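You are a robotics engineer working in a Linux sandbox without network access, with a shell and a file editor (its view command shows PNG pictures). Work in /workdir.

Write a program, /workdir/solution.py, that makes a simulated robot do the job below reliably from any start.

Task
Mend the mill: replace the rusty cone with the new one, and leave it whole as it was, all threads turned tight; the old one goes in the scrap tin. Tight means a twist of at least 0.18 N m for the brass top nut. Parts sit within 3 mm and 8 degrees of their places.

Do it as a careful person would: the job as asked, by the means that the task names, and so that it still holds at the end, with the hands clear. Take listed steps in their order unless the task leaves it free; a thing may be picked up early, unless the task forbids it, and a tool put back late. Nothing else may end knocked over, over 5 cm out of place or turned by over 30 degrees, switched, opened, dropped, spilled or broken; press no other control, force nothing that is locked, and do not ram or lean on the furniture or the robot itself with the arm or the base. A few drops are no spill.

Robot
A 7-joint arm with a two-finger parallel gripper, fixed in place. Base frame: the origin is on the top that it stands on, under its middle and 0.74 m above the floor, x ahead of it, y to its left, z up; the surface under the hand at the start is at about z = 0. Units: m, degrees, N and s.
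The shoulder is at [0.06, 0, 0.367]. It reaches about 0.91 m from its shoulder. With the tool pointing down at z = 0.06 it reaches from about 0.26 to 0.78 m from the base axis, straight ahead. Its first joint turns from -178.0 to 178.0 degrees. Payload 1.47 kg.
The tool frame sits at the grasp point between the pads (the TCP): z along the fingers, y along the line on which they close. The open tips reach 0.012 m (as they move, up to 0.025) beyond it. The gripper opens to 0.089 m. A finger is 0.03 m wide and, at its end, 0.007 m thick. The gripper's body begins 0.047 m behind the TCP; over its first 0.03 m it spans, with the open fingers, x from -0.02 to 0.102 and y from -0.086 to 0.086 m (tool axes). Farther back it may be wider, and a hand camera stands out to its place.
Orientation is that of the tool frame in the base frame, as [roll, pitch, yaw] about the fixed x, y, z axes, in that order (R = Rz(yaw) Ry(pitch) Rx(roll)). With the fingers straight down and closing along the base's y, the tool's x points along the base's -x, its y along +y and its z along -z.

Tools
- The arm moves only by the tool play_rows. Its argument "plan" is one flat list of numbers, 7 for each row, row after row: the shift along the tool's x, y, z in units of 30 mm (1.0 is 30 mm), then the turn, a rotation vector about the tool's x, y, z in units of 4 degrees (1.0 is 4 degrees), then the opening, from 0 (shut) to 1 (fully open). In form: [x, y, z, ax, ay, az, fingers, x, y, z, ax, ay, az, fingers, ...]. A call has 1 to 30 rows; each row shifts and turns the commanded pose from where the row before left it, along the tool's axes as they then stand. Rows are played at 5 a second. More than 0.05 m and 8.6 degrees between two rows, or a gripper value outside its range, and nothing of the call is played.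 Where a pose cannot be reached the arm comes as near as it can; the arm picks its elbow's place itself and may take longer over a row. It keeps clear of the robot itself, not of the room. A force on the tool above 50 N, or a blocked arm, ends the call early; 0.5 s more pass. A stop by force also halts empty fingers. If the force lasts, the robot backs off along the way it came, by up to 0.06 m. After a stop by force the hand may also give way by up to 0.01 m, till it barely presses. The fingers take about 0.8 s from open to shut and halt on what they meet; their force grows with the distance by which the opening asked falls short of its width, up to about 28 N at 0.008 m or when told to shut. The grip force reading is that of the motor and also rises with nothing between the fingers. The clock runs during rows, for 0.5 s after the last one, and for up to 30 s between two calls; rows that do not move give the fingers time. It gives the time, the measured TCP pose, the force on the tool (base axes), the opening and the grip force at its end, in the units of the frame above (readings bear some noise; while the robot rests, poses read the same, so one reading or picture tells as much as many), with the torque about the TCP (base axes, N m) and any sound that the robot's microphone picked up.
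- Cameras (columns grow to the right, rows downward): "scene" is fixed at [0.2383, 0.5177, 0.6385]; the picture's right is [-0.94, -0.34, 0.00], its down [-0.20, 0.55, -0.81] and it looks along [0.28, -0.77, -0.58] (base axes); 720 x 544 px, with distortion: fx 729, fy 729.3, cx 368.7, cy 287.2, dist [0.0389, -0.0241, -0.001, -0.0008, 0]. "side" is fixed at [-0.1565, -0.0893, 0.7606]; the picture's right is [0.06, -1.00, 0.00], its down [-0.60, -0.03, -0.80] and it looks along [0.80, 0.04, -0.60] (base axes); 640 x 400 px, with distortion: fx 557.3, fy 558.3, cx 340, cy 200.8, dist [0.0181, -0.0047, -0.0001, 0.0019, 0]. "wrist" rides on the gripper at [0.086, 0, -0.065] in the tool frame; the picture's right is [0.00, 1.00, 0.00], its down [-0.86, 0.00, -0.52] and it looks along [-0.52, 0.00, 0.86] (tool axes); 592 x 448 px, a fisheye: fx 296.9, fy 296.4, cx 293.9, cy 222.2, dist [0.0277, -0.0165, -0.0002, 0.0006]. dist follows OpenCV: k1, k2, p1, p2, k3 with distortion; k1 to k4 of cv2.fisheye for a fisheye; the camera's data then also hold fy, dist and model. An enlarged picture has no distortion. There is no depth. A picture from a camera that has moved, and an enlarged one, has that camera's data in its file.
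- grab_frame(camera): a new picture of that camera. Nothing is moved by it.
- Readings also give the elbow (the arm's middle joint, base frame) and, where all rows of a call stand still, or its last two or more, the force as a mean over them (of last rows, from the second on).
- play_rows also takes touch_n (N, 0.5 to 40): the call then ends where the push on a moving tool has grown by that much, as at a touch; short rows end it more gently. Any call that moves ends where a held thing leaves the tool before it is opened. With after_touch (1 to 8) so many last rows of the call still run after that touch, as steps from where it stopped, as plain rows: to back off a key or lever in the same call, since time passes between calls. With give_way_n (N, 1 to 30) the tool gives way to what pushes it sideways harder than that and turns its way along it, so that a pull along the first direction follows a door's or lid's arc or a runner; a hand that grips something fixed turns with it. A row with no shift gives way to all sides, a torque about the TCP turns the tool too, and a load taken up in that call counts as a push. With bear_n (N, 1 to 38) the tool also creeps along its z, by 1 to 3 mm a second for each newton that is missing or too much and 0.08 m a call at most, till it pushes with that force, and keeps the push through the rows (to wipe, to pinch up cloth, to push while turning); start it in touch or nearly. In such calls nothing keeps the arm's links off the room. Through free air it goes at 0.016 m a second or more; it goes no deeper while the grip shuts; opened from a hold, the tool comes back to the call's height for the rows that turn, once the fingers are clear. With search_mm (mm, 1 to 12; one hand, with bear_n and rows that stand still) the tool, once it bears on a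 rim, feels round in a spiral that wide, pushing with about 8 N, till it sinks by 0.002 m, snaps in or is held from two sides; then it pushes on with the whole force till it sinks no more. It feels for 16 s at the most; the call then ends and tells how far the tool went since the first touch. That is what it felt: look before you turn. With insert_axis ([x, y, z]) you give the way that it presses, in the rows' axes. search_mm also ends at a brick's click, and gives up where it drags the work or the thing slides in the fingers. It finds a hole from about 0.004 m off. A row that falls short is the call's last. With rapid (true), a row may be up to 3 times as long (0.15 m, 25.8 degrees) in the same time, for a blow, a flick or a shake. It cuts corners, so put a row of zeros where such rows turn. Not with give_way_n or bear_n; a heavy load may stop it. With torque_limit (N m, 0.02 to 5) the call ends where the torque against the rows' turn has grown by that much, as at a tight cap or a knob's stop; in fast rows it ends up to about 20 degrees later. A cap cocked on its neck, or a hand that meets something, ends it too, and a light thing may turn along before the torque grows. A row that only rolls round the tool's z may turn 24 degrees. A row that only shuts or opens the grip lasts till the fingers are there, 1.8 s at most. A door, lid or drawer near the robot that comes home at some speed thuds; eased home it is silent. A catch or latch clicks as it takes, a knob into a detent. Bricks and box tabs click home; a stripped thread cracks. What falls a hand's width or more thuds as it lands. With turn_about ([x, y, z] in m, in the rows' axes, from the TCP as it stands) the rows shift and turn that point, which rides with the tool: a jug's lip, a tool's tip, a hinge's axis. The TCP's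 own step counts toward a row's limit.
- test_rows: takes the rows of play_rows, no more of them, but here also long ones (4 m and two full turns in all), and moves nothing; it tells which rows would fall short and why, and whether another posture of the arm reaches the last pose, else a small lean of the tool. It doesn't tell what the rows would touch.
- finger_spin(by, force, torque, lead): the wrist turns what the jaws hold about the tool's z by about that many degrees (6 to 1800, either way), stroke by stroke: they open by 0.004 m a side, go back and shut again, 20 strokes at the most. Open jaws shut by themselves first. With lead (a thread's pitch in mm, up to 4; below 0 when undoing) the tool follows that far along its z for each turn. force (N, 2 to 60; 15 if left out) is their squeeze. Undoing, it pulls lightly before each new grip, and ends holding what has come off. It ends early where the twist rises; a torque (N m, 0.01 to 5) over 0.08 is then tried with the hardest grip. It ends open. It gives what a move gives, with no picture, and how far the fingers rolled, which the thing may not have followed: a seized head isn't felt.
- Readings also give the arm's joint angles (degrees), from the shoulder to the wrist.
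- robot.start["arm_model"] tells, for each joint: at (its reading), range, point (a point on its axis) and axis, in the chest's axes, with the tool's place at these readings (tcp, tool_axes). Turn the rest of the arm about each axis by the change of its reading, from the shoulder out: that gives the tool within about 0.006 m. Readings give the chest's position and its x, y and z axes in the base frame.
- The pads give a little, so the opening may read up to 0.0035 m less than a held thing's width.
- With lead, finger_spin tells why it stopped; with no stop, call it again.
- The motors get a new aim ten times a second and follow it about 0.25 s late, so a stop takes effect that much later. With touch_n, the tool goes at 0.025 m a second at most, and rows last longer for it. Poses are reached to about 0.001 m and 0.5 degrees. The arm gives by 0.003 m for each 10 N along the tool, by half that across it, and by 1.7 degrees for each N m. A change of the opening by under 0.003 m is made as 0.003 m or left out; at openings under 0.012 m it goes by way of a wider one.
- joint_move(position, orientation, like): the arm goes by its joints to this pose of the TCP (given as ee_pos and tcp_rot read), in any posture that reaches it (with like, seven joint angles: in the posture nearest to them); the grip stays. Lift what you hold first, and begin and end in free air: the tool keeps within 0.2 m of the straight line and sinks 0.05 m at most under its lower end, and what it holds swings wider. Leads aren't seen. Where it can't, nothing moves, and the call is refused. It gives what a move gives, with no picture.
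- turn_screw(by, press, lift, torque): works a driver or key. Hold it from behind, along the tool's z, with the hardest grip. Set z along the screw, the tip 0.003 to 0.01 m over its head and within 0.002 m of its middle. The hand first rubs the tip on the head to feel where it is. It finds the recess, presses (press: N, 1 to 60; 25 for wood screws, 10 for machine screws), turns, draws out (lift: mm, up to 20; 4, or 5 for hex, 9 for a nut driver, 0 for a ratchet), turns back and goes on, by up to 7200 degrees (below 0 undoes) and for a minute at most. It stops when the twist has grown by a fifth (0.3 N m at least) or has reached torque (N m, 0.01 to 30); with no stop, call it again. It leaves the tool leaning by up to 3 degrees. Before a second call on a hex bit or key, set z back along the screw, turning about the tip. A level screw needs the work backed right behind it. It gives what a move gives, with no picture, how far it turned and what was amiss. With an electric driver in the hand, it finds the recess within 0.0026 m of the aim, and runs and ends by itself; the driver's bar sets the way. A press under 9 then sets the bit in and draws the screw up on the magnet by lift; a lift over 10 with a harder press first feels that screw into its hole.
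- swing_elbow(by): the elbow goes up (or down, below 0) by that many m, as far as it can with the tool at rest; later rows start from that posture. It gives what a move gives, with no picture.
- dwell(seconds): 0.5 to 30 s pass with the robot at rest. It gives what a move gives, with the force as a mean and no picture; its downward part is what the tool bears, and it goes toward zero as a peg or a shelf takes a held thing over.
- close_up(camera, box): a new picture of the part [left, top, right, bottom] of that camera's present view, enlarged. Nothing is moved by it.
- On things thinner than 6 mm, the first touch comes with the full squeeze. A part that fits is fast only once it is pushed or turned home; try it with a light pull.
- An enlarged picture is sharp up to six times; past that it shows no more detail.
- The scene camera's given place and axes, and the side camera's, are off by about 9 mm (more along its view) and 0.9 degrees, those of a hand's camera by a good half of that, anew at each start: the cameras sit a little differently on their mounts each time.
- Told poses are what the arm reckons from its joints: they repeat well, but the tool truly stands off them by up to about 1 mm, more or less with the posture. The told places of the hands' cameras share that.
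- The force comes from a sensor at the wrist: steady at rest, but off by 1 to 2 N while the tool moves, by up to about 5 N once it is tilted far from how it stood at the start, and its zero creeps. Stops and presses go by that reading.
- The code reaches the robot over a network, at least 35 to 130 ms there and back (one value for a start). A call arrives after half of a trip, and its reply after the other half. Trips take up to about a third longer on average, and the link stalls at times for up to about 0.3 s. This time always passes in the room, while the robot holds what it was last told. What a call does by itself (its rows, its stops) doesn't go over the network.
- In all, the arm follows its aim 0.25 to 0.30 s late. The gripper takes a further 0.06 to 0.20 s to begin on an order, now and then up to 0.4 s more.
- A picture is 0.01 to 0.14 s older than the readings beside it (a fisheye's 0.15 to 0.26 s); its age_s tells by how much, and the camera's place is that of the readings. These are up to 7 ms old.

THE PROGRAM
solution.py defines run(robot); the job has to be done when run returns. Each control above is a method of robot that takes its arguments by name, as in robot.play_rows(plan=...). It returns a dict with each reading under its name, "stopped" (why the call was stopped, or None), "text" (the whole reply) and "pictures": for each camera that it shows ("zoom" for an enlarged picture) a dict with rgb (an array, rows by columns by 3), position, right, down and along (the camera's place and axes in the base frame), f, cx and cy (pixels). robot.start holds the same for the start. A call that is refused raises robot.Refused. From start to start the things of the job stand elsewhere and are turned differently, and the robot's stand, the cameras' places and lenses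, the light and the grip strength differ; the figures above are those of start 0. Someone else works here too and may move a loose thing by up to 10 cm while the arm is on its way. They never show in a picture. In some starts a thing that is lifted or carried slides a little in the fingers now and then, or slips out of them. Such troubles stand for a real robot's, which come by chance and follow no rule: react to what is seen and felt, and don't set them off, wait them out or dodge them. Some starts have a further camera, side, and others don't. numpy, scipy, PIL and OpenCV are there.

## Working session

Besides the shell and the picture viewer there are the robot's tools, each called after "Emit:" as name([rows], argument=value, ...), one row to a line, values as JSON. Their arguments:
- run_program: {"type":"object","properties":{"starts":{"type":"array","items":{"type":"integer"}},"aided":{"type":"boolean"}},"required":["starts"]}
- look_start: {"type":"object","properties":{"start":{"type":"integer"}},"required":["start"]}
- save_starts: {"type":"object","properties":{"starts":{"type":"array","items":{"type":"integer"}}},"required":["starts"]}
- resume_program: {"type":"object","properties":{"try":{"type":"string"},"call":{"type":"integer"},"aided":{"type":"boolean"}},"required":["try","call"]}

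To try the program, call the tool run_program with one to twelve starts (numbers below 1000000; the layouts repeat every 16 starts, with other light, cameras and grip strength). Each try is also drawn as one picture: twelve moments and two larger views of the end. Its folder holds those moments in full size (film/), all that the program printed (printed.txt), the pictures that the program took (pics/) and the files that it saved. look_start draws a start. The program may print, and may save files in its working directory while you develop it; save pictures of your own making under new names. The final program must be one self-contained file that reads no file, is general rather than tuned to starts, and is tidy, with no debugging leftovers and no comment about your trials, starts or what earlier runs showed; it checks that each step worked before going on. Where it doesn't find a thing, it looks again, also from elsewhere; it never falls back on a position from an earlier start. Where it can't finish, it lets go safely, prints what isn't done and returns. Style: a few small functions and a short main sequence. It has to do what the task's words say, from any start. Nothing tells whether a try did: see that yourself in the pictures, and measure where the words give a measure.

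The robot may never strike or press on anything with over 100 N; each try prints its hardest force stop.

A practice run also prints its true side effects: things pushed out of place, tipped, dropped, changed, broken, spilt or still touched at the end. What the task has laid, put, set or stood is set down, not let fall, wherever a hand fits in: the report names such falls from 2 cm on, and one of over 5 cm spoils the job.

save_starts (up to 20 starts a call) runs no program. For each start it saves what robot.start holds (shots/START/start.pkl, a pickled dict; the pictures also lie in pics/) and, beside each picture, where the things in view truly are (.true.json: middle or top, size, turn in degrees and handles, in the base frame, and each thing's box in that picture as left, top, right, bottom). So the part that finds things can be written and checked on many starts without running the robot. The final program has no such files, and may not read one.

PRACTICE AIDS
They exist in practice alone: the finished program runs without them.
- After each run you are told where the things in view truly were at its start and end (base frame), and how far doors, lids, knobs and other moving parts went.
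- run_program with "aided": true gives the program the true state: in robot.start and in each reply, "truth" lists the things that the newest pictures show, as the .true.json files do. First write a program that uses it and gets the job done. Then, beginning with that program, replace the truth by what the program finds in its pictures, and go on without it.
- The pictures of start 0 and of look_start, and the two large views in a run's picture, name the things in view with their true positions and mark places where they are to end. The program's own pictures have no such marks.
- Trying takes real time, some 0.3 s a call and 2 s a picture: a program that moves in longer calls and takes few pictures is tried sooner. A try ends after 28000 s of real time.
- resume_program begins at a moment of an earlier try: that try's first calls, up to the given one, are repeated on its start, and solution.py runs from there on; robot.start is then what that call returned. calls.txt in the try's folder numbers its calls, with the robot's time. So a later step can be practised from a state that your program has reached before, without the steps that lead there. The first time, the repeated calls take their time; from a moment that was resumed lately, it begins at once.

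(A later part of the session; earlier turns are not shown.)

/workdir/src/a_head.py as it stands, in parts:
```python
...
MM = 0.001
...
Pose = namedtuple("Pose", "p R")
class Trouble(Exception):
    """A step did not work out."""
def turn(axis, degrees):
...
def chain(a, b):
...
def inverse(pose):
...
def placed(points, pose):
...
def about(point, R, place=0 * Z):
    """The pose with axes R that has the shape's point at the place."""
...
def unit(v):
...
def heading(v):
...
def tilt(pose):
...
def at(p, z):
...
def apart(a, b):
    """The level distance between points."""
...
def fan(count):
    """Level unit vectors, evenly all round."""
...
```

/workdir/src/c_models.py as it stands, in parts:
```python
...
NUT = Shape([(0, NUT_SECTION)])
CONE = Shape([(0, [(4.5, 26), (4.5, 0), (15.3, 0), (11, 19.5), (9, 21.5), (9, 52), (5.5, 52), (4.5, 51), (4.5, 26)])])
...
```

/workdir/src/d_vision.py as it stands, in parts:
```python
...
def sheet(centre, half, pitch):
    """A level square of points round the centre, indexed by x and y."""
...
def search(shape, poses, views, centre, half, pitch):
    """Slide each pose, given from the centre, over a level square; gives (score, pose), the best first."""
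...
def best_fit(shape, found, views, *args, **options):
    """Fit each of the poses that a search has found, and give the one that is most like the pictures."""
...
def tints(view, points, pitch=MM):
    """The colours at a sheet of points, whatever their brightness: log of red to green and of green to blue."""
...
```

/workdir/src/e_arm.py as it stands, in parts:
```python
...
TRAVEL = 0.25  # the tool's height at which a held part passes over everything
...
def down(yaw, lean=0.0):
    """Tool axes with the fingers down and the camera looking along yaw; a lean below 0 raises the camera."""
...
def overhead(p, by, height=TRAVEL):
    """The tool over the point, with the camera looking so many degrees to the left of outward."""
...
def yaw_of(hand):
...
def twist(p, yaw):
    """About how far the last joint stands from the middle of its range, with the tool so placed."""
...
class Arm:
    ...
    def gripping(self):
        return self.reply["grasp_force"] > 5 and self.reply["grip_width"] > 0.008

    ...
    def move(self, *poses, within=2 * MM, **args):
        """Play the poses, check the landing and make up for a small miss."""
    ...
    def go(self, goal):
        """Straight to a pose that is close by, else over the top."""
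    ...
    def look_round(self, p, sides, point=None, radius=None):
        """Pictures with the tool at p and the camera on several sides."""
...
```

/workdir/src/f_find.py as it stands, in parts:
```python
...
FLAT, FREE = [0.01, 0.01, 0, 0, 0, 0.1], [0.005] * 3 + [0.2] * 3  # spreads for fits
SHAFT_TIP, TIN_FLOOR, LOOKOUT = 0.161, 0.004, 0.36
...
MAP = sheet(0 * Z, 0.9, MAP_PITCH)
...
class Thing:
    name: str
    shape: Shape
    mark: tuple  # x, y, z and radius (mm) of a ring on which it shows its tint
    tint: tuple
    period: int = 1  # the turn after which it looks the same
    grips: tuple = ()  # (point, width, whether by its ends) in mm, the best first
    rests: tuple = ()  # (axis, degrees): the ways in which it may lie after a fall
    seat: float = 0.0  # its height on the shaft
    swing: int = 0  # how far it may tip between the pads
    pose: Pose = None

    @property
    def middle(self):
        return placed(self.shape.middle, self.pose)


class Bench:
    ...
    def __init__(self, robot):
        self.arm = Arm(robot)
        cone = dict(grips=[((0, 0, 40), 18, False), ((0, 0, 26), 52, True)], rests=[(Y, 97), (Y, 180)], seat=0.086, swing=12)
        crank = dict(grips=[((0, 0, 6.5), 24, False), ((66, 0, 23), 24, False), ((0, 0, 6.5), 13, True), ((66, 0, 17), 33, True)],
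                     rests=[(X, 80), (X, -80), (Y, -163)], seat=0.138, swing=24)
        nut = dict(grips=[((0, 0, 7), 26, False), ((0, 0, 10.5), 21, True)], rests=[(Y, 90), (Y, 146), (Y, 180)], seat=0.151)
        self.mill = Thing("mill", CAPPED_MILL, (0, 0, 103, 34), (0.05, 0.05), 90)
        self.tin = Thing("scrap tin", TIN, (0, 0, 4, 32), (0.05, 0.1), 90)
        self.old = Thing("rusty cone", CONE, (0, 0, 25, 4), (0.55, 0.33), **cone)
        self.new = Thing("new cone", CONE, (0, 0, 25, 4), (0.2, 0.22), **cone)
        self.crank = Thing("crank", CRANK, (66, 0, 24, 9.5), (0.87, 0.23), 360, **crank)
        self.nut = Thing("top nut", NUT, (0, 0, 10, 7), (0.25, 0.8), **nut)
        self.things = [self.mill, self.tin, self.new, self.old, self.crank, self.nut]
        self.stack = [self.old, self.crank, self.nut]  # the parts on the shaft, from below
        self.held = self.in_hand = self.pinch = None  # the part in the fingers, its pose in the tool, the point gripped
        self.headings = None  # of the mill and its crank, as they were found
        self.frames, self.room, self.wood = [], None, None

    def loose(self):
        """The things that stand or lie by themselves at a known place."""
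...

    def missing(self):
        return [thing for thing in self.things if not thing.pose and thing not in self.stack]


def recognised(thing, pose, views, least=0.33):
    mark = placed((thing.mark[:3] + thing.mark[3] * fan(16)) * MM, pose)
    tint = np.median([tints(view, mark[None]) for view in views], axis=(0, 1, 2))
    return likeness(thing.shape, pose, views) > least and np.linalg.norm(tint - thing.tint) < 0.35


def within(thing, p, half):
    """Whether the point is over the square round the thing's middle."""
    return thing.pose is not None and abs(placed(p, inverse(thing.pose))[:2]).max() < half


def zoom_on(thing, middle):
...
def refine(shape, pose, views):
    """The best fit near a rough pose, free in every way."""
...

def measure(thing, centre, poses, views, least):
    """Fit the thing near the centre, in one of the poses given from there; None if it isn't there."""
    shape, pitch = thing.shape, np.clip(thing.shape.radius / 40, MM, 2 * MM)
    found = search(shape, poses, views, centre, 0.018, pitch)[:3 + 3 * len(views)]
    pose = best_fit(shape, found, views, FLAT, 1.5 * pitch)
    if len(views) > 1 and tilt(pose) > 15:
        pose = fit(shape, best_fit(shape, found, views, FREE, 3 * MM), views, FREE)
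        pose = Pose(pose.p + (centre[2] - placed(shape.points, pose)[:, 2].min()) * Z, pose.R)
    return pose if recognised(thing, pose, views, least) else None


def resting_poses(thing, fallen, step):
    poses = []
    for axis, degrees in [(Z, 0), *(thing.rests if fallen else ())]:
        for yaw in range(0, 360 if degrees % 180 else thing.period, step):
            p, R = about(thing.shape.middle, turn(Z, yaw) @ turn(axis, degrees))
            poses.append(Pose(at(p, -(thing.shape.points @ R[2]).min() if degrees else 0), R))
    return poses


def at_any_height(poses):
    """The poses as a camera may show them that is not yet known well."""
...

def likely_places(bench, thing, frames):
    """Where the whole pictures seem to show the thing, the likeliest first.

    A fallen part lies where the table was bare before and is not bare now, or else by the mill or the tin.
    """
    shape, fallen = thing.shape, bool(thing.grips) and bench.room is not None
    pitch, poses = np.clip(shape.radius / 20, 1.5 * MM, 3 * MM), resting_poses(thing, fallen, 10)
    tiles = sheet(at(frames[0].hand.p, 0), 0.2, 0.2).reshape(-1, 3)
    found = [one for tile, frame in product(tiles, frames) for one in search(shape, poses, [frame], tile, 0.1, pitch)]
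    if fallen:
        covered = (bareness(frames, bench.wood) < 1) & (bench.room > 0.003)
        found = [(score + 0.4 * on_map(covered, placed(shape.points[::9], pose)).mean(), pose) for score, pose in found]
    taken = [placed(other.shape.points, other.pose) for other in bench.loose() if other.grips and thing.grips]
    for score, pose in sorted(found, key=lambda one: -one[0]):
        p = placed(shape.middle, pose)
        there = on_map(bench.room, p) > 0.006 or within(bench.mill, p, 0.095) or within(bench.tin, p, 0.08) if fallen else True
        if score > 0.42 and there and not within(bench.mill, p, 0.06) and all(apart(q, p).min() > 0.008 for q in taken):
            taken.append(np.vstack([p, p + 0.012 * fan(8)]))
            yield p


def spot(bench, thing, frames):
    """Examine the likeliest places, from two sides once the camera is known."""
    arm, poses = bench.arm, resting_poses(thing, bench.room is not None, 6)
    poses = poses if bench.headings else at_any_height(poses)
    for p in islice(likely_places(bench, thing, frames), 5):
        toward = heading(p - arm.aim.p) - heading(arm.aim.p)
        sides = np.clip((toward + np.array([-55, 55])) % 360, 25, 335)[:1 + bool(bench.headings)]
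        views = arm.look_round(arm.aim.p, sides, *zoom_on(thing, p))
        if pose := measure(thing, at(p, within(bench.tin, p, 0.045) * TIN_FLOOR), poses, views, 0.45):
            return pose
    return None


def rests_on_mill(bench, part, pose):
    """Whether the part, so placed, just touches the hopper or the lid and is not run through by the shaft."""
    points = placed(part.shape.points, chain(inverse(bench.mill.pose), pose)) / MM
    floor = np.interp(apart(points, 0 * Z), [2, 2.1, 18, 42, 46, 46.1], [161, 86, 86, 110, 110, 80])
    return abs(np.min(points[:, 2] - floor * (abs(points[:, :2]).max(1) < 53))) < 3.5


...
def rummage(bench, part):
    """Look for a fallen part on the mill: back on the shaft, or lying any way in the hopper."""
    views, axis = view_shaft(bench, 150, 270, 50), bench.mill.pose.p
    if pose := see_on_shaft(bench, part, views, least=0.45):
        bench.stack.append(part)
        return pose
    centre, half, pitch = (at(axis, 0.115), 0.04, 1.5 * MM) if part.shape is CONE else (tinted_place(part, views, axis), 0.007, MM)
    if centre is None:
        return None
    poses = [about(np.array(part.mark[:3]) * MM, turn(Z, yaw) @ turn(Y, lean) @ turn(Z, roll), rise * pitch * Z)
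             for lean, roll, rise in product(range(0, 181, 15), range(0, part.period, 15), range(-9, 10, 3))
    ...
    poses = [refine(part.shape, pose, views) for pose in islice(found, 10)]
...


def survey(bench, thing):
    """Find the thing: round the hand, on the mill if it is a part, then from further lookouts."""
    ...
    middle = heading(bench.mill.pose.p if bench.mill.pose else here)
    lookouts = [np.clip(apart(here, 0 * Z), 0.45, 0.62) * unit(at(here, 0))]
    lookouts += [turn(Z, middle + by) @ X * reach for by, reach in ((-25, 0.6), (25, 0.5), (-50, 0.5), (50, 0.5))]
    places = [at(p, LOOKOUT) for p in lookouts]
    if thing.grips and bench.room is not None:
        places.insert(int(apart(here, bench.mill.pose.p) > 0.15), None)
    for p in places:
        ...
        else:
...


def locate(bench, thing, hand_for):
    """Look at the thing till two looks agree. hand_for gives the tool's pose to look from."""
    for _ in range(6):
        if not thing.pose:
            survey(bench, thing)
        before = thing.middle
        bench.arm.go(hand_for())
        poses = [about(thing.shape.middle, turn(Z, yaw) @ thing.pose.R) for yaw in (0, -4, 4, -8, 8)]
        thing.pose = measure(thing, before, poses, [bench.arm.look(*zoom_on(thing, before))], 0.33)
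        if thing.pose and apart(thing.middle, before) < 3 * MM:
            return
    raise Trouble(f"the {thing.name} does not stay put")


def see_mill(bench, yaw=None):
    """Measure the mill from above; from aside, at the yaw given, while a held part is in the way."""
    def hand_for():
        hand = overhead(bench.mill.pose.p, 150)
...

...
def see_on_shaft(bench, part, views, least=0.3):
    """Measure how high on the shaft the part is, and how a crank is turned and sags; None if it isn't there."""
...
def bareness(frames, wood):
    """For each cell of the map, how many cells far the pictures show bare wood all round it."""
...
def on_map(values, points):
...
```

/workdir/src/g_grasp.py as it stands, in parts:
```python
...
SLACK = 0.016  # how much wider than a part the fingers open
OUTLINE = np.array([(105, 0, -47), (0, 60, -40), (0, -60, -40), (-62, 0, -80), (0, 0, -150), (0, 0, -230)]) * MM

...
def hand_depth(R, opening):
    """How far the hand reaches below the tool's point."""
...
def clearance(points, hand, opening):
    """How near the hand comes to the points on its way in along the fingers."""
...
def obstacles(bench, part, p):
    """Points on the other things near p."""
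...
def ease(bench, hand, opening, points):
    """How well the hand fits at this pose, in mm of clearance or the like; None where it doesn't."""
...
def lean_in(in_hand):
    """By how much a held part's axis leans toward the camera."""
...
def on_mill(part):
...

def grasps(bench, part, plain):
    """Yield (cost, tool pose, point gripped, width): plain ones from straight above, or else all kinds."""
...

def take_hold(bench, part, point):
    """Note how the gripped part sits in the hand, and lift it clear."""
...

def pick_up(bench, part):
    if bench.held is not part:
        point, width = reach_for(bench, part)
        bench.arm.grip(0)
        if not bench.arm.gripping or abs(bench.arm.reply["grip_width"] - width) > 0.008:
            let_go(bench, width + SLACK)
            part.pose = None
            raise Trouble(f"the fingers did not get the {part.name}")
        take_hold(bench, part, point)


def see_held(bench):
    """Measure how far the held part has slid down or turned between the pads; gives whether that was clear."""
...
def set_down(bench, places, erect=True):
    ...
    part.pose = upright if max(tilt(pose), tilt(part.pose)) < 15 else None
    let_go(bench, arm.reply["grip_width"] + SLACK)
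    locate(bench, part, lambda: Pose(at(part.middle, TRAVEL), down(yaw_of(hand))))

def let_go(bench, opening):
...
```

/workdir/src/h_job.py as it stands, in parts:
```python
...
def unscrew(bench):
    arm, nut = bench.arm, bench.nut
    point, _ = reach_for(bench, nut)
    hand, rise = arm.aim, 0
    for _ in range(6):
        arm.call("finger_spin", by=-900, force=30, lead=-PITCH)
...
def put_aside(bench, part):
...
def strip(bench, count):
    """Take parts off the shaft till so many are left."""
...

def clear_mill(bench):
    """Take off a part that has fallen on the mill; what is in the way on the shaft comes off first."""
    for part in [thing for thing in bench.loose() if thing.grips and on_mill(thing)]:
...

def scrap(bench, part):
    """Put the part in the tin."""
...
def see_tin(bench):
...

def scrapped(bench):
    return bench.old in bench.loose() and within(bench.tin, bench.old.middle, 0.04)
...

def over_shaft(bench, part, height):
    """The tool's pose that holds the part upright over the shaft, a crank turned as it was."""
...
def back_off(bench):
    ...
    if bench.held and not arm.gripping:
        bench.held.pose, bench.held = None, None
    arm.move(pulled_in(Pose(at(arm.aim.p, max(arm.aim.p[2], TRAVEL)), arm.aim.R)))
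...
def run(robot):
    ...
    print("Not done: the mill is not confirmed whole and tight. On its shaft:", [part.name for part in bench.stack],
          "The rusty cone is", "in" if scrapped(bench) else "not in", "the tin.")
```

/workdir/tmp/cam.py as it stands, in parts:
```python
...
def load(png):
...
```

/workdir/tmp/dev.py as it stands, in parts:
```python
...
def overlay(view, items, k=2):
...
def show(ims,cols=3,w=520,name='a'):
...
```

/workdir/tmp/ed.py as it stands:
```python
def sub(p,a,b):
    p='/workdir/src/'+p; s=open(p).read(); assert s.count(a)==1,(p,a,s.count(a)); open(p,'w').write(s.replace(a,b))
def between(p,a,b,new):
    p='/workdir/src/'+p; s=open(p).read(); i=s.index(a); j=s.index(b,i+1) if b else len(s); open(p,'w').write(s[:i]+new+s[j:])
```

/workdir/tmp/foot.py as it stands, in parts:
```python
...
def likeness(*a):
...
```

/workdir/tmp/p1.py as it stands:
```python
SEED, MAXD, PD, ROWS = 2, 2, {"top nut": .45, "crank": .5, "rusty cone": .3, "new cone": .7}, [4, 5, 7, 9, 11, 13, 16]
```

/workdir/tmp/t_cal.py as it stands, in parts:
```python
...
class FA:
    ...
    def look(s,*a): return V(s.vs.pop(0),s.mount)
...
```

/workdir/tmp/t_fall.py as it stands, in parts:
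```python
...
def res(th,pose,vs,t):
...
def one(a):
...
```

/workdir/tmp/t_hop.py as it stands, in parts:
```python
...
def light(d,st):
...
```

```bash
cd /workdir && python3 - <<'E'
exec(open('/workdir/tmp/ed.py').read())
sub('f_find.py','((0, 0, 6.5), 13, True), ((66, 0, 17), 33, True)]','((0, 0, 6.5), 13, True), ((36, 0, 4), 6, True)]')
sub('e_arm.py','self.reply["grip_width"] > 0.008','self.reply["grip_width"] > 0.002')
sub('f_find.py','''    pose: Pose = None

''','''    pose: Pose = None
    fell: bool = False  # it has slipped out of the fingers, and has not been set down since

''')
between('f_find.py','def recognised(','def within','''def tinted(thing, pose, views):
    mark = placed((thing.mark[:3] + thing.mark[3] * fan(16)) * MM, pose)
    return np.linalg.norm(np.median([tints(view, mark[None]) for view in views], axis=(0, 1, 2)) - thing.tint) < 0.35


def recognised(thing, pose, views, least):
    return likeness(thing.shape, pose, views) > least and tinted(thing, pose, views)


''')
between('f_find.py','def measure(','def resting_poses','''def measure(thing, centre, poses, views, least):
    """Fit the thing near the centre, in one of the poses given from there; None if it isn't there."""
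    shape, pitch = thing.shape, np.clip(thing.shape.radius / 40, MM, 2 * MM)
    found = search(shape, poses, views, centre, 0.018, pitch)[:3 + 3 * len(views)]
    pose = best_fit(shape, found, views, FLAT, 1.5 * pitch)
    if len(views) > 1 and tilt(pose) > 15:
        p, R = refine(shape, pose, views)
        lying = Pose(at(p, centre[2] - (shape.points @ R[2]).min()), R)
        pose = best_fit(shape, [(0, pose), (0, lying)], views, FLAT, 2 * MM)
    return pose if recognised(thing, pose, views, least) else None


''')
between('f_find.py','def likely_places(','def rests_on_mill','''def likely_places(bench, thing, frames):
    """Where the whole pictures seem to show the thing, the likeliest first.

    A fallen part lies where the table was bare before and is not bare now, or else by the mill or the tin.
    """
    shape, fallen = thing.shape, bool(thing.grips) and bench.room is not None
    pitch, poses = np.clip(shape.radius / 20, 1.5 * MM, 3 * MM), resting_poses(thing, fallen, 10)
    tiles = sheet(at(frames[0].hand.p, 0), 0.2, 0.2).reshape(-1, 3)
    found = [(score, pose) for tile, frame in product(tiles, frames) for score, pose in search(shape, poses, [frame], tile, 0.1, pitch)
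             if score > 0.25 and tinted(thing, pose, [frame])]
    taken = [placed(other.shape.points[::3], other.pose) for other in bench.loose() if other.grips and thing.grips]
    if fallen:
        covered = (bareness(frames, bench.wood) < 1) & (bench.room > 0.003)
        for other in bench.loose():
            covered &= apart(MAP, other.middle) > min(other.shape.radius, 0.06)
        found = [(score + 0.4 * on_map(covered, placed(shape.points[::9], pose)).mean(), pose) for score, pose in found]
    for score, pose in sorted(found, key=lambda one: -one[0]):
        p = placed(shape.middle, pose)
        there = not fallen or on_map(bench.room, p) > 0.006 or within(bench.mill, p, 0.095) or within(bench.tin, p, 0.08)
        if score > 0.42 and there and not within(bench.mill, p, 0.06) and all(apart(q, p).min() > 0.008 for q in taken):
            taken.append(np.vstack([p, p + 0.012 * fan(8)]))
            yield p


def spot(bench, thing, frames):
    """Examine the likeliest places: from two sides once the camera is known, from close by once the table is."""
    arm, poses = bench.arm, resting_poses(thing, bench.room is not None, 6)
    poses = poses if bench.headings else at_any_height(poses)
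    for p in islice(likely_places(bench, thing, frames), 5):
        hand = frames[0].hand.p if bench.room is None else lookout(p, 0.04, TRAVEL)
        toward = heading(p - hand) - heading(hand)
        sides = np.clip((toward + np.array([-55, 55])) % 360, 25, 335)[:1 + bool(bench.headings)] if bench.room is None else (80, 280)
        views = arm.look_round(hand, sides, *zoom_on(thing, p))
        if pose := measure(thing, at(p, within(bench.tin, p, 0.045) * TIN_FLOOR), poses, views, 0.42):
            return pose
    return None


def lookout(p, short, height):
    """A place for the tool over the point, or somewhat short of it, where the arm moves with ease."""
    return at(np.clip(apart(p, 0 * Z) - short, 0.42, 0.62) * unit(at(p, 0)), height)


''')
sub('f_find.py','''    lookouts = [np.clip(apart(here, 0 * Z), 0.45, 0.62) * unit(at(here, 0))]
    lookouts += [turn(Z, middle + by) @ X * reach for by, reach in ((-25, 0.6), (25, 0.5), (-50, 0.5), (50, 0.5))]
    places = [at(p, LOOKOUT) for p in lookouts]
''','''    further = [turn(Z, middle + by) @ X * reach for by, reach in ((-25, 0.6), (25, 0.5), (-50, 0.5), (50, 0.5))]
    places = [lookout(p, 0, LOOKOUT) for p in (here, *further)]
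''')
between('g_grasp.py','def grasps(','def take_hold','''def grasps(bench, part, grip, opening, plain):
    """Yield (cost, tool pose) for the grip: plain ones from straight above, or else leaning and offset ones too."""
    pose, (point, _, endwise) = part.pose, grip
    floor = TIN_FLOOR * within(bench.tin, part.middle, 0.045) + 1.5 * MM
    yaws = heading(pose.R[:, 0 if tilt(pose) < 15 else 2]) + np.arange(0, 360, 180 if plain and part is bench.crank else 15)
    ways = [(0, 0, 12 if part.shape is CONE else 20)] if plain else list(product(range(-35, 36, 7), range(-10, 11, 5), range(12, 23, 2)))
    for yaw in yaws:
        askew = abs(endwise - (down(yaw)[:, 1] @ pose.R[:, 2]) ** 2)
        for lean, side, depth in ways if askew < 0.1 else ():
            hand = about(np.array([side, 0, depth]) * MM, down(yaw, lean), placed(np.multiply(point, MM), pose))
            if hand.p[2] - hand_depth(hand.R, opening) > floor:
                left = lean_in(chain(inverse(hand), pose))
                cost = abs(lean) / 5 if part is bench.old or endwise else max(left, -3 * left) / 2
                cost += depth + abs(side) + 200 * askew + twist(hand.p, yaw) / 40
                yield cost - 15 * (part is bench.crank and hand.R[:, 0] @ pose.R[:, 0] > 0.9), hand


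def plan_grasp(bench, part):
    """The best way to take the part, as nearly along its axis as can be; None if there is none."""
    points, own = obstacles(bench, part, part.pose.p), placed(part.shape.points, part.pose)
    tiers = [(part.grips[0], SLACK, True)] if tilt(part.pose) < 15 else []
    tiers += product(part.grips, (SLACK, SLACK / 2), [False]) if part not in bench.stack else []
    for grip, slack, plain in tiers:
        best, choice, width = -np.inf, None, grip[1] * MM
        for cost, hand in sorted(grasps(bench, part, grip, width + slack, plain), key=lambda option: option[0]):
            if 20 - cost > best and clearance(own, hand, width + 3 * MM) > 0:
                worth = ease(bench, hand, width + slack, points)
                if worth is not None and worth - cost > best:
                    best, choice = worth - cost, Grasp(hand, np.multiply(grip[0], MM), width, width + slack)
        if choice:
            return choice
    return None


def reach_for(bench, part):
    """Bring the open fingers round the part; gives the grasp."""
    def stand_off():
        nonlocal grasp
        if not (grasp := plan_grasp(bench, part)):
            part.pose = None
            raise Trouble(f"the fingers cannot get at the {part.name}")
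        arm.opening = grasp.opening
        return Pose(grasp.hand.p - 0.05 * grasp.hand.R[:, 2], grasp.hand.R)

    arm, grasp = bench.arm, None
    if not on_mill(part):
        locate(bench, part, lambda: Pose(at(part.middle, TRAVEL), down(yaw_of(stand_off()))))
        locate(bench, part, stand_off)
    arm.go(start := stand_off())
    if arm.move(grasp.hand, touch_n=6) and np.linalg.norm(arm.pose.p - grasp.hand.p) > 3 * MM:
        arm.move(start)
        part.pose = None
        raise Trouble(f"the fingers met something on their way to the {part.name}")
    return grasp


''')
sub('g_grasp.py','''OUTLINE = ''','''Grasp = namedtuple("Grasp", "hand point width opening")
OUTLINE = ''')
between('g_grasp.py','def pick_up','def see_held','''def pick_up(bench, part):
    arm, grasp = bench.arm, reach_for(bench, part)
    arm.grip(0)
    if not arm.gripping or abs(arm.reply["grip_width"] - grasp.width) > 0.008:
        let_go(bench, grasp.opening)
        part.pose = None
        raise Trouble(f"the fingers did not get the {part.name}")
    take_hold(bench, part, grasp.point)


''')
sub('g_grasp.py','''    let_go(bench, arm.reply["grip_width"] + SLACK)
    locate''','''    part.fell = False
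    let_go(bench, arm.reply["grip_width"] + SLACK)
    locate''')
sub('h_job.py','''    point, _ = reach_for(bench, nut)
    hand, rise = arm.aim, 0
    for _ in range(6):''','''    point, hand, rise = reach_for(bench, nut).point, arm.aim, 0
    for _ in range(8):''')
between('h_job.py','def clear_mill','def scrap(','''def gather(bench):
    """Take up the parts that have fallen on the mill or astray into the tin; what is in the way on the shaft comes off first."""
    for part in bench.nut, bench.crank, bench.new, bench.old:
        while part in bench.loose() and on_mill(part) and bench.stack and not plan_grasp(bench, part):
            strip(bench, len(bench.stack) - 1)
            survey(bench, part)
        if part in bench.loose() and (on_mill(part) or in_tin(bench, part) and part is not bench.old):
            put_aside(bench, part)


''')
between('h_job.py','def scrapped(','def over_shaft','''def in_tin(bench, part):
    return part in bench.loose() and within(bench.tin, part.middle, 0.042)


def check_tin(bench):
    see_tin(bench)
    locate(bench, bench.old, lambda: overhead(bench.old.middle, 110))
    if not in_tin(bench, bench.old):
        raise Trouble("the rusty cone is not in the tin")


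''')
sub('h_job.py','''    clear_mill(bench)
    if not scrapped(bench):''','''    gather(bench)
    if not in_tin(bench, bench.old) or bench.old.fell and plan_grasp(bench, bench.old):''')
sub('h_job.py','"in" if scrapped(bench) else','"in" if in_tin(bench, bench.old) else')
sub('h_job.py','''        bench.held.pose, bench.held = None, None''','''        bench.held.pose, bench.held.fell, bench.held = None, True, None''')
E
sed -i 's/clear_mill/gather/' tmp/foot.py; sed -i 's/Pool(8)/Pool(2)/; s/for zz in (s\[.zooms.\]\[:2\],s\[.zooms.\]\[2::2\])/for zz in (s["zooms"][:2],s["zooms"][2::2])/' tmp/t_fall.py; time python3 tmp/t_fall.py
```

```text
10 top nut t90 rank [1] 13s | None
10 crank t76 rank [1] 18s | like 0.62 err [-1. -2. -0.] t87
10 rusty cone t0 rank [2] 8s | like 0.73 err [-0.  0. -0.] t0 | like 0.76 err [-0. -0.  0.] t0
10 new cone t0 rank [1] 8s | like 0.55 err [-1.  0. -0.] t0 | like 0.58 err [-1. -0.  0.] t0
12 crank t76 rank [1] 18s | like 0.54 err [ 2. -0.  1.] t77 | like 0.70 err [1. 1. 1.] t77
12 new cone t0 rank [1] 8s | like 0.69 err [ 2.  1. -0.] t0 | like 0.63 err [1. 1. 0.] t0
14 crank t76 rank [1] 19s | like 0.45 err [-1. -1.  1.] t78 | like 0.77 err [-0. -0.  0.] t78
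3 top nut t146 rank [1] 13s | like 0.48 err [-0.  1.  0.] t154
4 crank t76 rank [1] 18s | like 0.52 err [-0.  2.  1.] t77 | like 0.66 err [-0.  2.  2.] t76
4 rusty cone t0 rank [1] 8s | like 0.64 err [ 0.  3. -0.] t0 | like 0.76 err [0. 2. 0.] t0
4 new cone t0 rank [2] 8s | like 0.48 err [-0.  1.  0.] t0 | like 0.59 err [0. 1. 0.] t0
8 top nut t0 rank [1] 13s | like 0.86 err [-2.  1. -0.] t0 | like 0.83 err [-2.  1. -0.] t0
8 crank t90 rank [1] 18s | like 0.61 err [-0. -0.  1.] t90 | like 0.66 err [1. 1. 3.] t77
8 rusty cone t97 rank [3] 7s | like 0.68 err [-1.  1.  0.] t97 | like 0.64 err [-1.  1.  0.] t97
9 top nut t0 rank [1] 12s | like 0.74 err [-2. -0. -0.] t0 | like 0.84 err [-0.  2. -0.] t0
9 crank t76 rank [1] 17s | like 0.32 err [ 0. -3.  2.] t80 | like 0.50 err [1. 1. 7.] t78
9 rusty cone t57 rank [3] 7s | like 0.33 err [ -5.   2. -15.] t97
9 new cone t97 rank [1] 7s | like 0.42 err [ 0. -1.  0.] t97 | like 0.47 err [-2.  1.  0.] t97
real	2m23.081s
user	4m27.591s
sys	0m2.334s
```

```bash
cd /workdir && python3 - <<'E'
exec(open('/workdir/tmp/ed.py').read())
sub('f_find.py','''    shape, fallen = thing.shape, bool(thing.grips) and bench.room is not None
''','''    shape, fallen = thing.shape, bench.may_have_fallen(thing)
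''')
sub('f_find.py','''    def missing(self):''','''    def may_have_fallen(self, thing):
        return bool(thing.grips) and self.room is not None

    def missing(self):''')
between('f_find.py','def spot(','def lookout','''def spot(bench, thing, frames):
    """Examine the likeliest places: from two sides once the camera is known, and from close by for a fallen part."""
    poses = resting_poses(thing, bench.may_have_fallen(thing), 6)
    poses = poses if bench.headings else at_any_height(poses)
    for p in islice(likely_places(bench, thing, frames), 5):
        if bench.may_have_fallen(thing):
            hand = lookout(p, 0.04, TRAVEL)
            toward = heading(bench.mill.pose.p - p) - heading(hand) if within(bench.mill, p, 0.14) else 180
        else:
            hand = frames[0].hand.p
            toward = heading(p - hand) - heading(hand)
        sides = np.clip((toward + np.array([-55, 55])) % 360, 25, 335)[:1 + bool(bench.headings)]
        views = bench.arm.look_round(hand, sides, *zoom_on(thing, p))
        if pose := measure(thing, at(p, within(bench.tin, p, 0.045) * TIN_FLOOR), poses, views, 0.42):
            return pose
    return None


''')
sub('f_find.py','''    if thing.grips and bench.room is not None:
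        places''','''    thing.pose = None
    if bench.may_have_fallen(thing):
        places''')
sub('f_find.py','''    if pose := see_on_shaft(bench, part, views, least=0.45):''','''    if all(other.seat < part.seat for other in bench.stack) and (pose := see_on_shaft(bench, part, views, least=0.45)):''')
sub('f_find.py','''    """Whether the part, so placed, just touches the hopper or the lid and is not run through by the shaft."""''','''    """Whether the part, so placed, just touches the hopper or the lid, beside the shaft."""''')
sub('f_find.py','''    return abs(np.min(points[:, 2] - floor * (abs(points[:, :2]).max(1) < 53))) < 3.5''','''    return abs(np.min(points[:, 2] - floor * (abs(points[:, :2]).max(1) < 53))) < 3.5 and apart(points.mean(0), 0 * Z) > 8''')
E
cat > tmp/v2.py <<'E'
exec(open('/workdir/tmp/t_hop.py').read().split("def hop")[0])
ims=[]
for a in [('016_start10',0),('016_start3',2)]:
  d=pickle.load(open(f'/workdir/runs/{a[0]}/log.pkl','rb'))
  for s in d['states']['samples']:
    if s['part']!='top nut' or s['truth']['centre'][2]>.07 or not s['zooms']: continue
    b=light(d,s['state']); th=b.nut; t=s['truth']
    for k in s['zooms']: d['log'][k]['pic']['rgb']=cv2.imdecode(d['log'][k]['pic']['rgb'],1)
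    vs=[V(d['log'][k],d['mount']) for k in s['zooms']][:2]; c=np.array(t['centre'])
    tinted=lambda *a:True
    p=measure(th,at(c,0),resting_poses(th,True,6),vs,0); print(res(th,p,vs,t),[np.median(tints(v,placed((th.mark[:3] + th.mark[3] * fan(16)) * MM, p)[None]),(0,1)) for v in vs])
    ims+=[overlay(v,[(NUT,p)],1) for v in vs]
show(ims,4,330)
E
python3 tmp/v2.py
```

```text
like 0.35 err [-0. -0. -0.] t90 [array([0.27, 0.45], dtype=float32), array([0.45, 0.54], dtype=float32)]
like 0.48 err [ 0.  1. -0.] t151 [array([0.17, 0.19], dtype=float32), array([0.37, 0.66], dtype=float32)]
```

View /workdir/tmp/a.png

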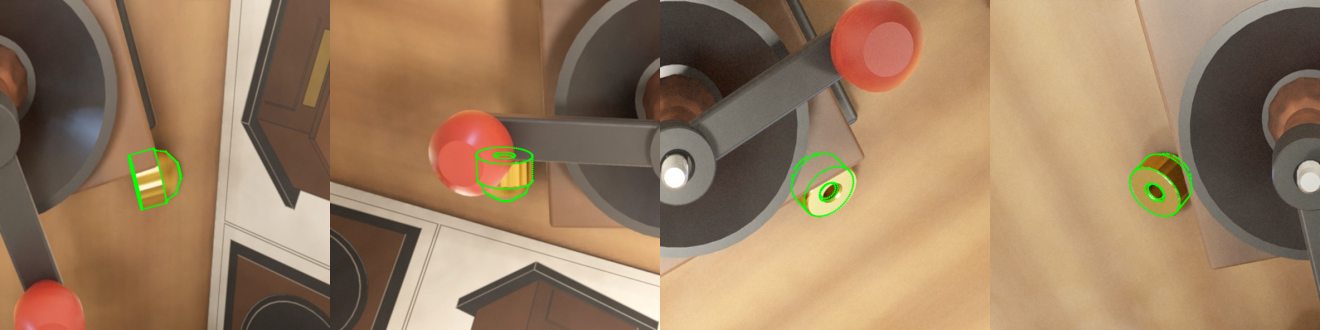

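```bash
cd /workdir && python3 - <<'E'
exec(open('/workdir/tmp/ed.py').read())
sub('f_find.py','hand = lookout(p, 0.04, TRAVEL)','hand = lookout(p, 0.03, TRAVEL)')
sub('f_find.py','''np.clip(apart(p, 0 * Z) - short, 0.42, 0.62)''','''np.clip(apart(p, 0 * Z) - short, 0.42, 0.8 - height / 2)''')
between('f_find.py','def locate(','def see_mill','''def locate(bench, thing, hand_for):
    """Look at the thing till two looks agree. hand_for gives the tool's pose to look from."""
    if not thing.pose:
        survey(bench, thing)
    for _ in range(6):
        before = thing.middle
        bench.arm.go(hand_for())
        poses = [about(thing.shape.middle, turn(Z, yaw) @ thing.pose.R) for yaw in (0, -4, 4, -8, 8)]
        thing.pose = measure(thing, before, poses, [bench.arm.look(*zoom_on(thing, before))], 0.33)
        if not thing.pose:
            survey(bench, thing)
        if apart(thing.middle, before) < 3 * MM:
            return
    raise Trouble(f"the {thing.name} does not stay put")


''')
E
echo 'SEED, MAXD, PD, ROWS, ATTEMPTS = 2, 2, {"top nut": .45, "crank": .5, "rusty cone": .3, "new cone": .7}, [4, 5, 7, 9, 11, 13, 16], 6' > tmp/p1.py
python3 build.py tmp/foot.py tmp/drop.py tmp/p1.py
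cp -r src tmp/src_v2
```

```text
1260 lines
```

Emit:
run_program(starts=[28,29,31,32,33,35], aided=true)

```text
start 28: the program ran to its end; ended at 1105 s after 332 calls; force stops 0; side effects: none; picture: runs/019_start28/film.png
truly, at the start (base frame, m): pimento mill middle [0.097, -0.624, 0.081], turned -50.0 degrees; new cone middle [0.404, -0.427, 0.026], turned 142.0 degrees; mill crank middle [0.118, -0.649, 0.155], turned -50.0 degrees; brass top nut middle [0.097, -0.624, 0.161], turned -50.0 degrees; rusty cone middle [0.097, -0.624, 0.112], turned -50.0 degrees; scrap tin top [0.272, -0.48, 0.004], turned 20.0 degrees; wooden pusher middle [0.215, -0.352, 0.035], turned -90.0 degrees; thumb nut middle [0.262, -0.286, 0.012], turned -90.0 degrees; crank grip middle [0.34, -0.25, 0.023], turned -90.0 degrees; thumb nut middle [0.2, -0.286, 0.012], turned -90.0 degrees; lock pin middle [0.228, -0.225, 0.009], turned -90.0 degrees; grater drum middle [0.42, -0.258, 0.046], turned -90.0 degrees; grater crank middle [0.358, -0.34, 0.016], turned 0.0 degrees; scrap tin middle [0.272, -0.48, 0.011], turned 20.0 degrees; green grater base middle [0.37, -0.105, 0.023], turned -90.0 degrees
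truly, at the end (base frame, m): pimento mill middle [0.1, -0.623, 0.081], turned -50.0 degrees; new cone middle [0.1, -0.624, 0.112], turned -10.0 degrees; mill crank middle [0.12, -0.649, 0.155], turned -51.0 degrees; brass top nut middle [0.1, -0.623, 0.161], turned 147.0 degrees; rusty cone middle [0.271, -0.48, 0.03], turned 47.0 degrees; scrap tin top [0.272, -0.48, 0.004], turned 20.0 degrees; scrap tin middle [0.272, -0.48, 0.011], turned 20.0 degrees; wooden pusher middle [0.215, -0.352, 0.035], turned -90.0 degrees; grater crank middle [0.358, -0.34, 0.016], turned 0.0 degrees; thumb nut middle [0.262, -0.286, 0.012], turned -90.0 degrees; thumb nut middle [0.2, -0.286, 0.012], turned -90.0 degrees; crank grip middle [0.34, -0.25, 0.023], turned -90.0 degrees; grater drum middle [0.42, -0.258, 0.046], turned -90.0 degrees; lock pin middle [0.228, -0.225, 0.009], turned -90.0 degrees; pimento mill leaflet middle [0.599, -0.533, 0.133], turned -86.0 degrees
Trouble: the part slipped out of the fingers
Trouble: the part slipped out of the fingers
Trouble: the crank did not sit in its place

start 29: the program ran to its end; ended at 1710 s after 266 calls; force stops 0; side effects: mill crank on the floor; picture: runs/019_start29/film.png
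truly, at the start (base frame, m): pimento mill middle [0.359, -0.619, 0.081], turned -91.0 degrees; new cone middle [0.228, -0.631, 0.026], turned -77.0 degrees; mill crank middle [0.358, -0.652, 0.155], turned -91.0 degrees; brass top nut middle [0.359, -0.619, 0.161], turned -91.0 degrees; rusty cone middle [0.359, -0.619, 0.112], turned -91.0 degrees; scrap tin top [0.316, -0.411, 0.004], turned -132.0 degrees
truly, at the end (base frame, m): pimento mill middle [0.357, -0.618, 0.081], turned -85.0 degrees; new cone middle [0.228, -0.631, 0.026], turned -77.0 degrees; mill crank middle [0.235, -0.206, -0.727], turned -163.0 degrees; brass top nut middle [0.171, -0.501, 0.011], turned 113.0 degrees; rusty cone middle [0.358, -0.618, 0.112], turned -85.0 degrees; scrap tin top [0.316, -0.411, 0.004], turned -132.0 degrees; coconut grater leaflet middle [0.634, -0.02, 0.133], turned -90.0 degrees; grater drum middle [0.42, -0.208, 0.046], turned -90.0 degrees; green grater base middle [0.37, -0.055, 0.023], turned -90.0 degrees; crank grip middle [0.34, -0.2, 0.023], turned -90.0 degrees; grater crank middle [0.358, -0.29, 0.016], turned 0.0 degrees; thumb nut middle [0.262, -0.236, 0.012], turned -90.0 degrees
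Trouble: the part slipped out of the fingers
Trouble: the top nut does not come off
Trouble: the part slipped out of the fingers
Trouble: the part slipped out of the fingers
Trouble: the crank is nowhere to be seen
Trouble: the crank is nowhere to be seen
Not done: the mill is not confirmed whole and tight. On its shaft: ['rusty cone'] The rusty cone is not in the tin.

start 31: the program ran to its end; ended at 1223 s after 360 calls; force stops 1, the hardest at 53 N; side effects: none; picture: runs/019_start31/film.png
truly, at the start (base frame, m): pimento mill middle [0.351, -0.439, 0.081], turned -95.0 degrees; new cone middle [0.238, -0.703, 0.026], turned -60.0 degrees; mill crank middle [0.348, -0.472, 0.155], turned -95.0 degrees; brass top nut middle [0.351, -0.439, 0.161], turned -95.0 degrees; rusty cone middle [0.351, -0.439, 0.112], turned -95.0 degrees; scrap tin top [0.207, -0.552, 0.004], turned 87.0 degrees; grater drum middle [0.37, -0.258, 0.046], turned -90.0 degrees; crank grip middle [0.29, -0.25, 0.023], turned -90.0 degrees; coconut grater leaflet middle [0.584, -0.07, 0.133], turned -90.0 degrees; grater crank middle [0.308, -0.34, 0.016], turned 0.0 degrees; green grater base middle [0.32, -0.105, 0.023], turned -90.0 degrees; thumb nut middle [0.212, -0.286, 0.012], turned -90.0 degrees; pimento mill leaflet middle [0.552, -0.531, 0.133], turned -85.0 degrees; wooden pusher middle [0.165, -0.352, 0.035], turned -90.0 degrees; lock pin middle [0.178, -0.225, 0.009], turned -90.0 degrees; thumb nut middle [0.15, -0.286, 0.012], turned -90.0 degrees
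truly, at the end (base frame, m): pimento mill middle [0.351, -0.439, 0.081], turned -94.0 degrees; new cone middle [0.351, -0.439, 0.112], turned -119.0 degrees; mill crank middle [0.098, -0.516, 0.009], turned 140.0 degrees; brass top nut middle [0.06, -0.435, 0.011], turned -65.0 degrees; rusty cone middle [0.208, -0.553, 0.03], turned 146.0 degrees; scrap tin top [0.207, -0.552, 0.004], turned 87.0 degrees; coconut grater leaflet middle [0.584, -0.07, 0.133], turned -90.0 degrees; green grater base middle [0.32, -0.105, 0.023], turned -90.0 degrees; coconut chunk middle [0.175, -0.035, 0.012], turned -78.0 degrees
Trouble: the part slipped out of the fingers
Trouble: the part slipped out of the fingers
Trouble: the part slipped out of the fingers
Trouble: the new cone is nowhere to be seen
Trouble: the arm was stopped: stopped in row 2: the force on the tool passed its limit at 53 N (the readings are from after the stop); the commanded pose is now the measured one
Trouble: the arm did not get where it was sent
Not done: the mill is not confirmed whole and tight. On its shaft: [] The rusty cone is in the tin.

start 32: the program ran to its end; ended at 739 s after 215 calls; force stops 0; side effects: mill nut on the floor; mill cone worn was dropped, not set down; picture: runs/019_start32/film.png
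truly, at the start (base frame, m): pimento mill middle [0.551, -0.008, 0.081], turned -97.0 degrees; new cone middle [0.508, -0.229, 0.026], turned -17.0 degrees; mill crank middle [0.547, -0.041, 0.155], turned -97.0 degrees; brass top nut middle [0.551, -0.008, 0.161], turned -97.0 degrees; rusty cone middle [0.551, -0.008, 0.112], turned -97.0 degrees; scrap tin top [0.401, -0.154, 0.004], turned -44.0 degrees; wooden pusher middle [0.33, -0.026, 0.035], turned -45.0 degrees; scrap tin middle [0.401, -0.154, 0.011], turned -44.0 degrees; grater crank middle [0.423, 0.084, 0.016], turned 45.0 degrees; thumb nut middle [0.317, 0.054, 0.012], turned -45.0 degrees; thumb nut middle [0.273, 0.01, 0.012], turned -45.0 degrees; crank grip middle [0.346, 0.134, 0.023], turned -45.0 degrees; grater drum middle [0.409, 0.185, 0.046], turned -45.0 degrees; lock pin middle [0.25, 0.073, 0.009], turned -45.0 degrees; pimento mill leaflet middle [0.738, 0.111, 0.133], turned -47.0 degrees
truly, at the end (base frame, m): pimento mill middle [0.551, -0.008, 0.081], turned -97.0 degrees; new cone middle [0.508, -0.229, 0.026], turned -17.0 degrees; mill crank middle [0.623, -0.178, 0.017], turned -108.0 degrees; brass top nut middle [0.668, -0.154, -0.727], turned 80.0 degrees; rusty cone middle [0.47, -0.21, 0.012], turned 147.0 degrees; scrap tin top [0.395, -0.162, 0.004], turned -52.0 degrees; scrap tin middle [0.395, -0.162, 0.011], turned -52.0 degrees; wooden pusher middle [0.33, -0.026, 0.035], turned -45.0 degrees; grater crank middle [0.423, 0.084, 0.016], turned 45.0 degrees; thumb nut middle [0.273, 0.01, 0.012], turned -45.0 degrees; thumb nut middle [0.317, 0.054, 0.012], turned -45.0 degrees; pimento mill leaflet middle [0.738, 0.111, 0.133], turned -47.0 degrees;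 crank grip middle [0.346, 0.134, 0.023], turned -45.0 degrees; lock pin middle [0.25, 0.073, 0.009], turned -45.0 degrees; grater drum middle [0.409, 0.185, 0.046], turned -45.0 degrees
Trouble: the part slipped out of the fingers
Trouble: the part slipped out of the fingers
Trouble: the fingers met something on their way to the rusty cone
Trouble: the fingers met something on their way to the rusty cone
Trouble: the fingers met something on their way to the rusty cone
Trouble: the fingers met something on their way to the rusty cone
Not done: the mill is not confirmed whole and tight. On its shaft: [] The rusty cone is not in the tin.

start 33: the program ran to its end; ended at 790 s after 219 calls; force stops 0; side effects: none; picture: runs/019_start33/film.png
truly, at the start (base frame, m): pimento mill middle [0.302, -0.66, 0.081], turned -132.0 degrees; new cone middle [0.255, -0.43, 0.026], turned 149.0 degrees; mill crank middle [0.28, -0.685, 0.155], turned -132.0 degrees; brass top nut middle [0.302, -0.66, 0.161], turned -132.0 degrees; rusty cone middle [0.302, -0.66, 0.112], turned -132.0 degrees; scrap tin top [0.132, -0.532, 0.004], turned -95.0 degrees; wooden pusher middle [0.165, -0.352, 0.035], turned -90.0 degrees
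truly, at the end (base frame, m): pimento mill middle [0.302, -0.66, 0.081], turned -132.0 degrees; new cone middle [-0.035, -0.469, 0.026], turned 105.0 degrees; mill crank middle [-0.004, -0.628, 0.017], turned 179.0 degrees; brass top nut middle [0.365, -0.48, 0.012], turned -19.0 degrees; rusty cone middle [0.131, -0.533, 0.03], turned 134.0 degrees; scrap tin top [0.132, -0.532, 0.004], turned -95.0 degrees; wooden pusher middle [0.165, -0.352, 0.035], turned -90.0 degrees; scrap tin middle [0.132, -0.532, 0.011], turned -95.0 degrees; thumb nut middle [0.15, -0.286, 0.012], turned -90.0 degrees; thumb nut middle [0.212, -0.286, 0.012], turned -90.0 degrees; lock pin middle [0.179, -0.225, 0.009], turned -90.0 degrees
Trouble: the part slipped out of the fingers
Trouble: the part slipped out of the fingers
Trouble: the arm did not get where it was sent
Trouble: the arm did not get where it was sent
Trouble: the arm did not get where it was sent
Trouble: the arm did not get where it was sent
Not done: the mill is not confirmed whole and tight. On its shaft: [] The rusty cone is in the tin.

start 35: the program ran to its end; ended at 912 s after 265 calls; force stops 0; side effects: none; picture: runs/019_start35/film.png
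truly, at the start (base frame, m): pimento mill middle [0.227, -0.411, 0.081], turned -101.0 degrees; new cone middle [0.152, -0.544, 0.026], turned 88.0 degrees; mill crank middle [0.221, -0.444, 0.155], turned -101.0 degrees; brass top nut middle [0.227, -0.411, 0.161], turned -101.0 degrees; rusty cone middle [0.227, -0.411, 0.112], turned -101.0 degrees; scrap tin top [0.319, -0.578, 0.004], turned -114.0 degrees; wooden pusher middle [0.165, -0.252, 0.035], turned -90.0 degrees; scrap tin middle [0.319, -0.578, 0.011], turned -114.0 degrees; grater crank middle [0.308, -0.24, 0.016], turned 0.0 degrees; thumb nut middle [0.212, -0.186, 0.012], turned -90.0 degrees; thumb nut middle [0.15, -0.186, 0.012], turned -90.0 degrees; crank grip middle [0.29, -0.15, 0.023], turned -90.0 degrees; pimento mill leaflet middle [0.56, -0.437, 0.133], turned -94.0 degrees; grater drum middle [0.37, -0.158, 0.046], turned -90.0 degrees; lock pin middle [0.178, -0.125, 0.009], turned -90.0 degrees
truly, at the end (base frame, m): pimento mill middle [0.227, -0.411, 0.081], turned -101.0 degrees; new cone middle [0.227, -0.41, 0.112], turned 64.0 degrees; mill crank middle [0.221, -0.443, 0.155], turned -101.0 degrees; brass top nut middle [0.227, -0.411, 0.161], turned -38.0 degrees; rusty cone middle [0.318, -0.578, 0.03], turned -169.0 degrees; scrap tin top [0.319, -0.578, 0.004], turned -114.0 degrees; scrap tin middle [0.319, -0.578, 0.011], turned -114.0 degrees; pimento mill leaflet middle [0.56, -0.437, 0.133], turned -94.0 degrees; grater crank middle [0.308, -0.24, 0.016], turned 0.0 degrees; wooden pusher middle [0.165, -0.252, 0.035], turned -90.0 degrees
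Trouble: the part slipped out of the fingers
Trouble: the part slipped out of the fingers
```

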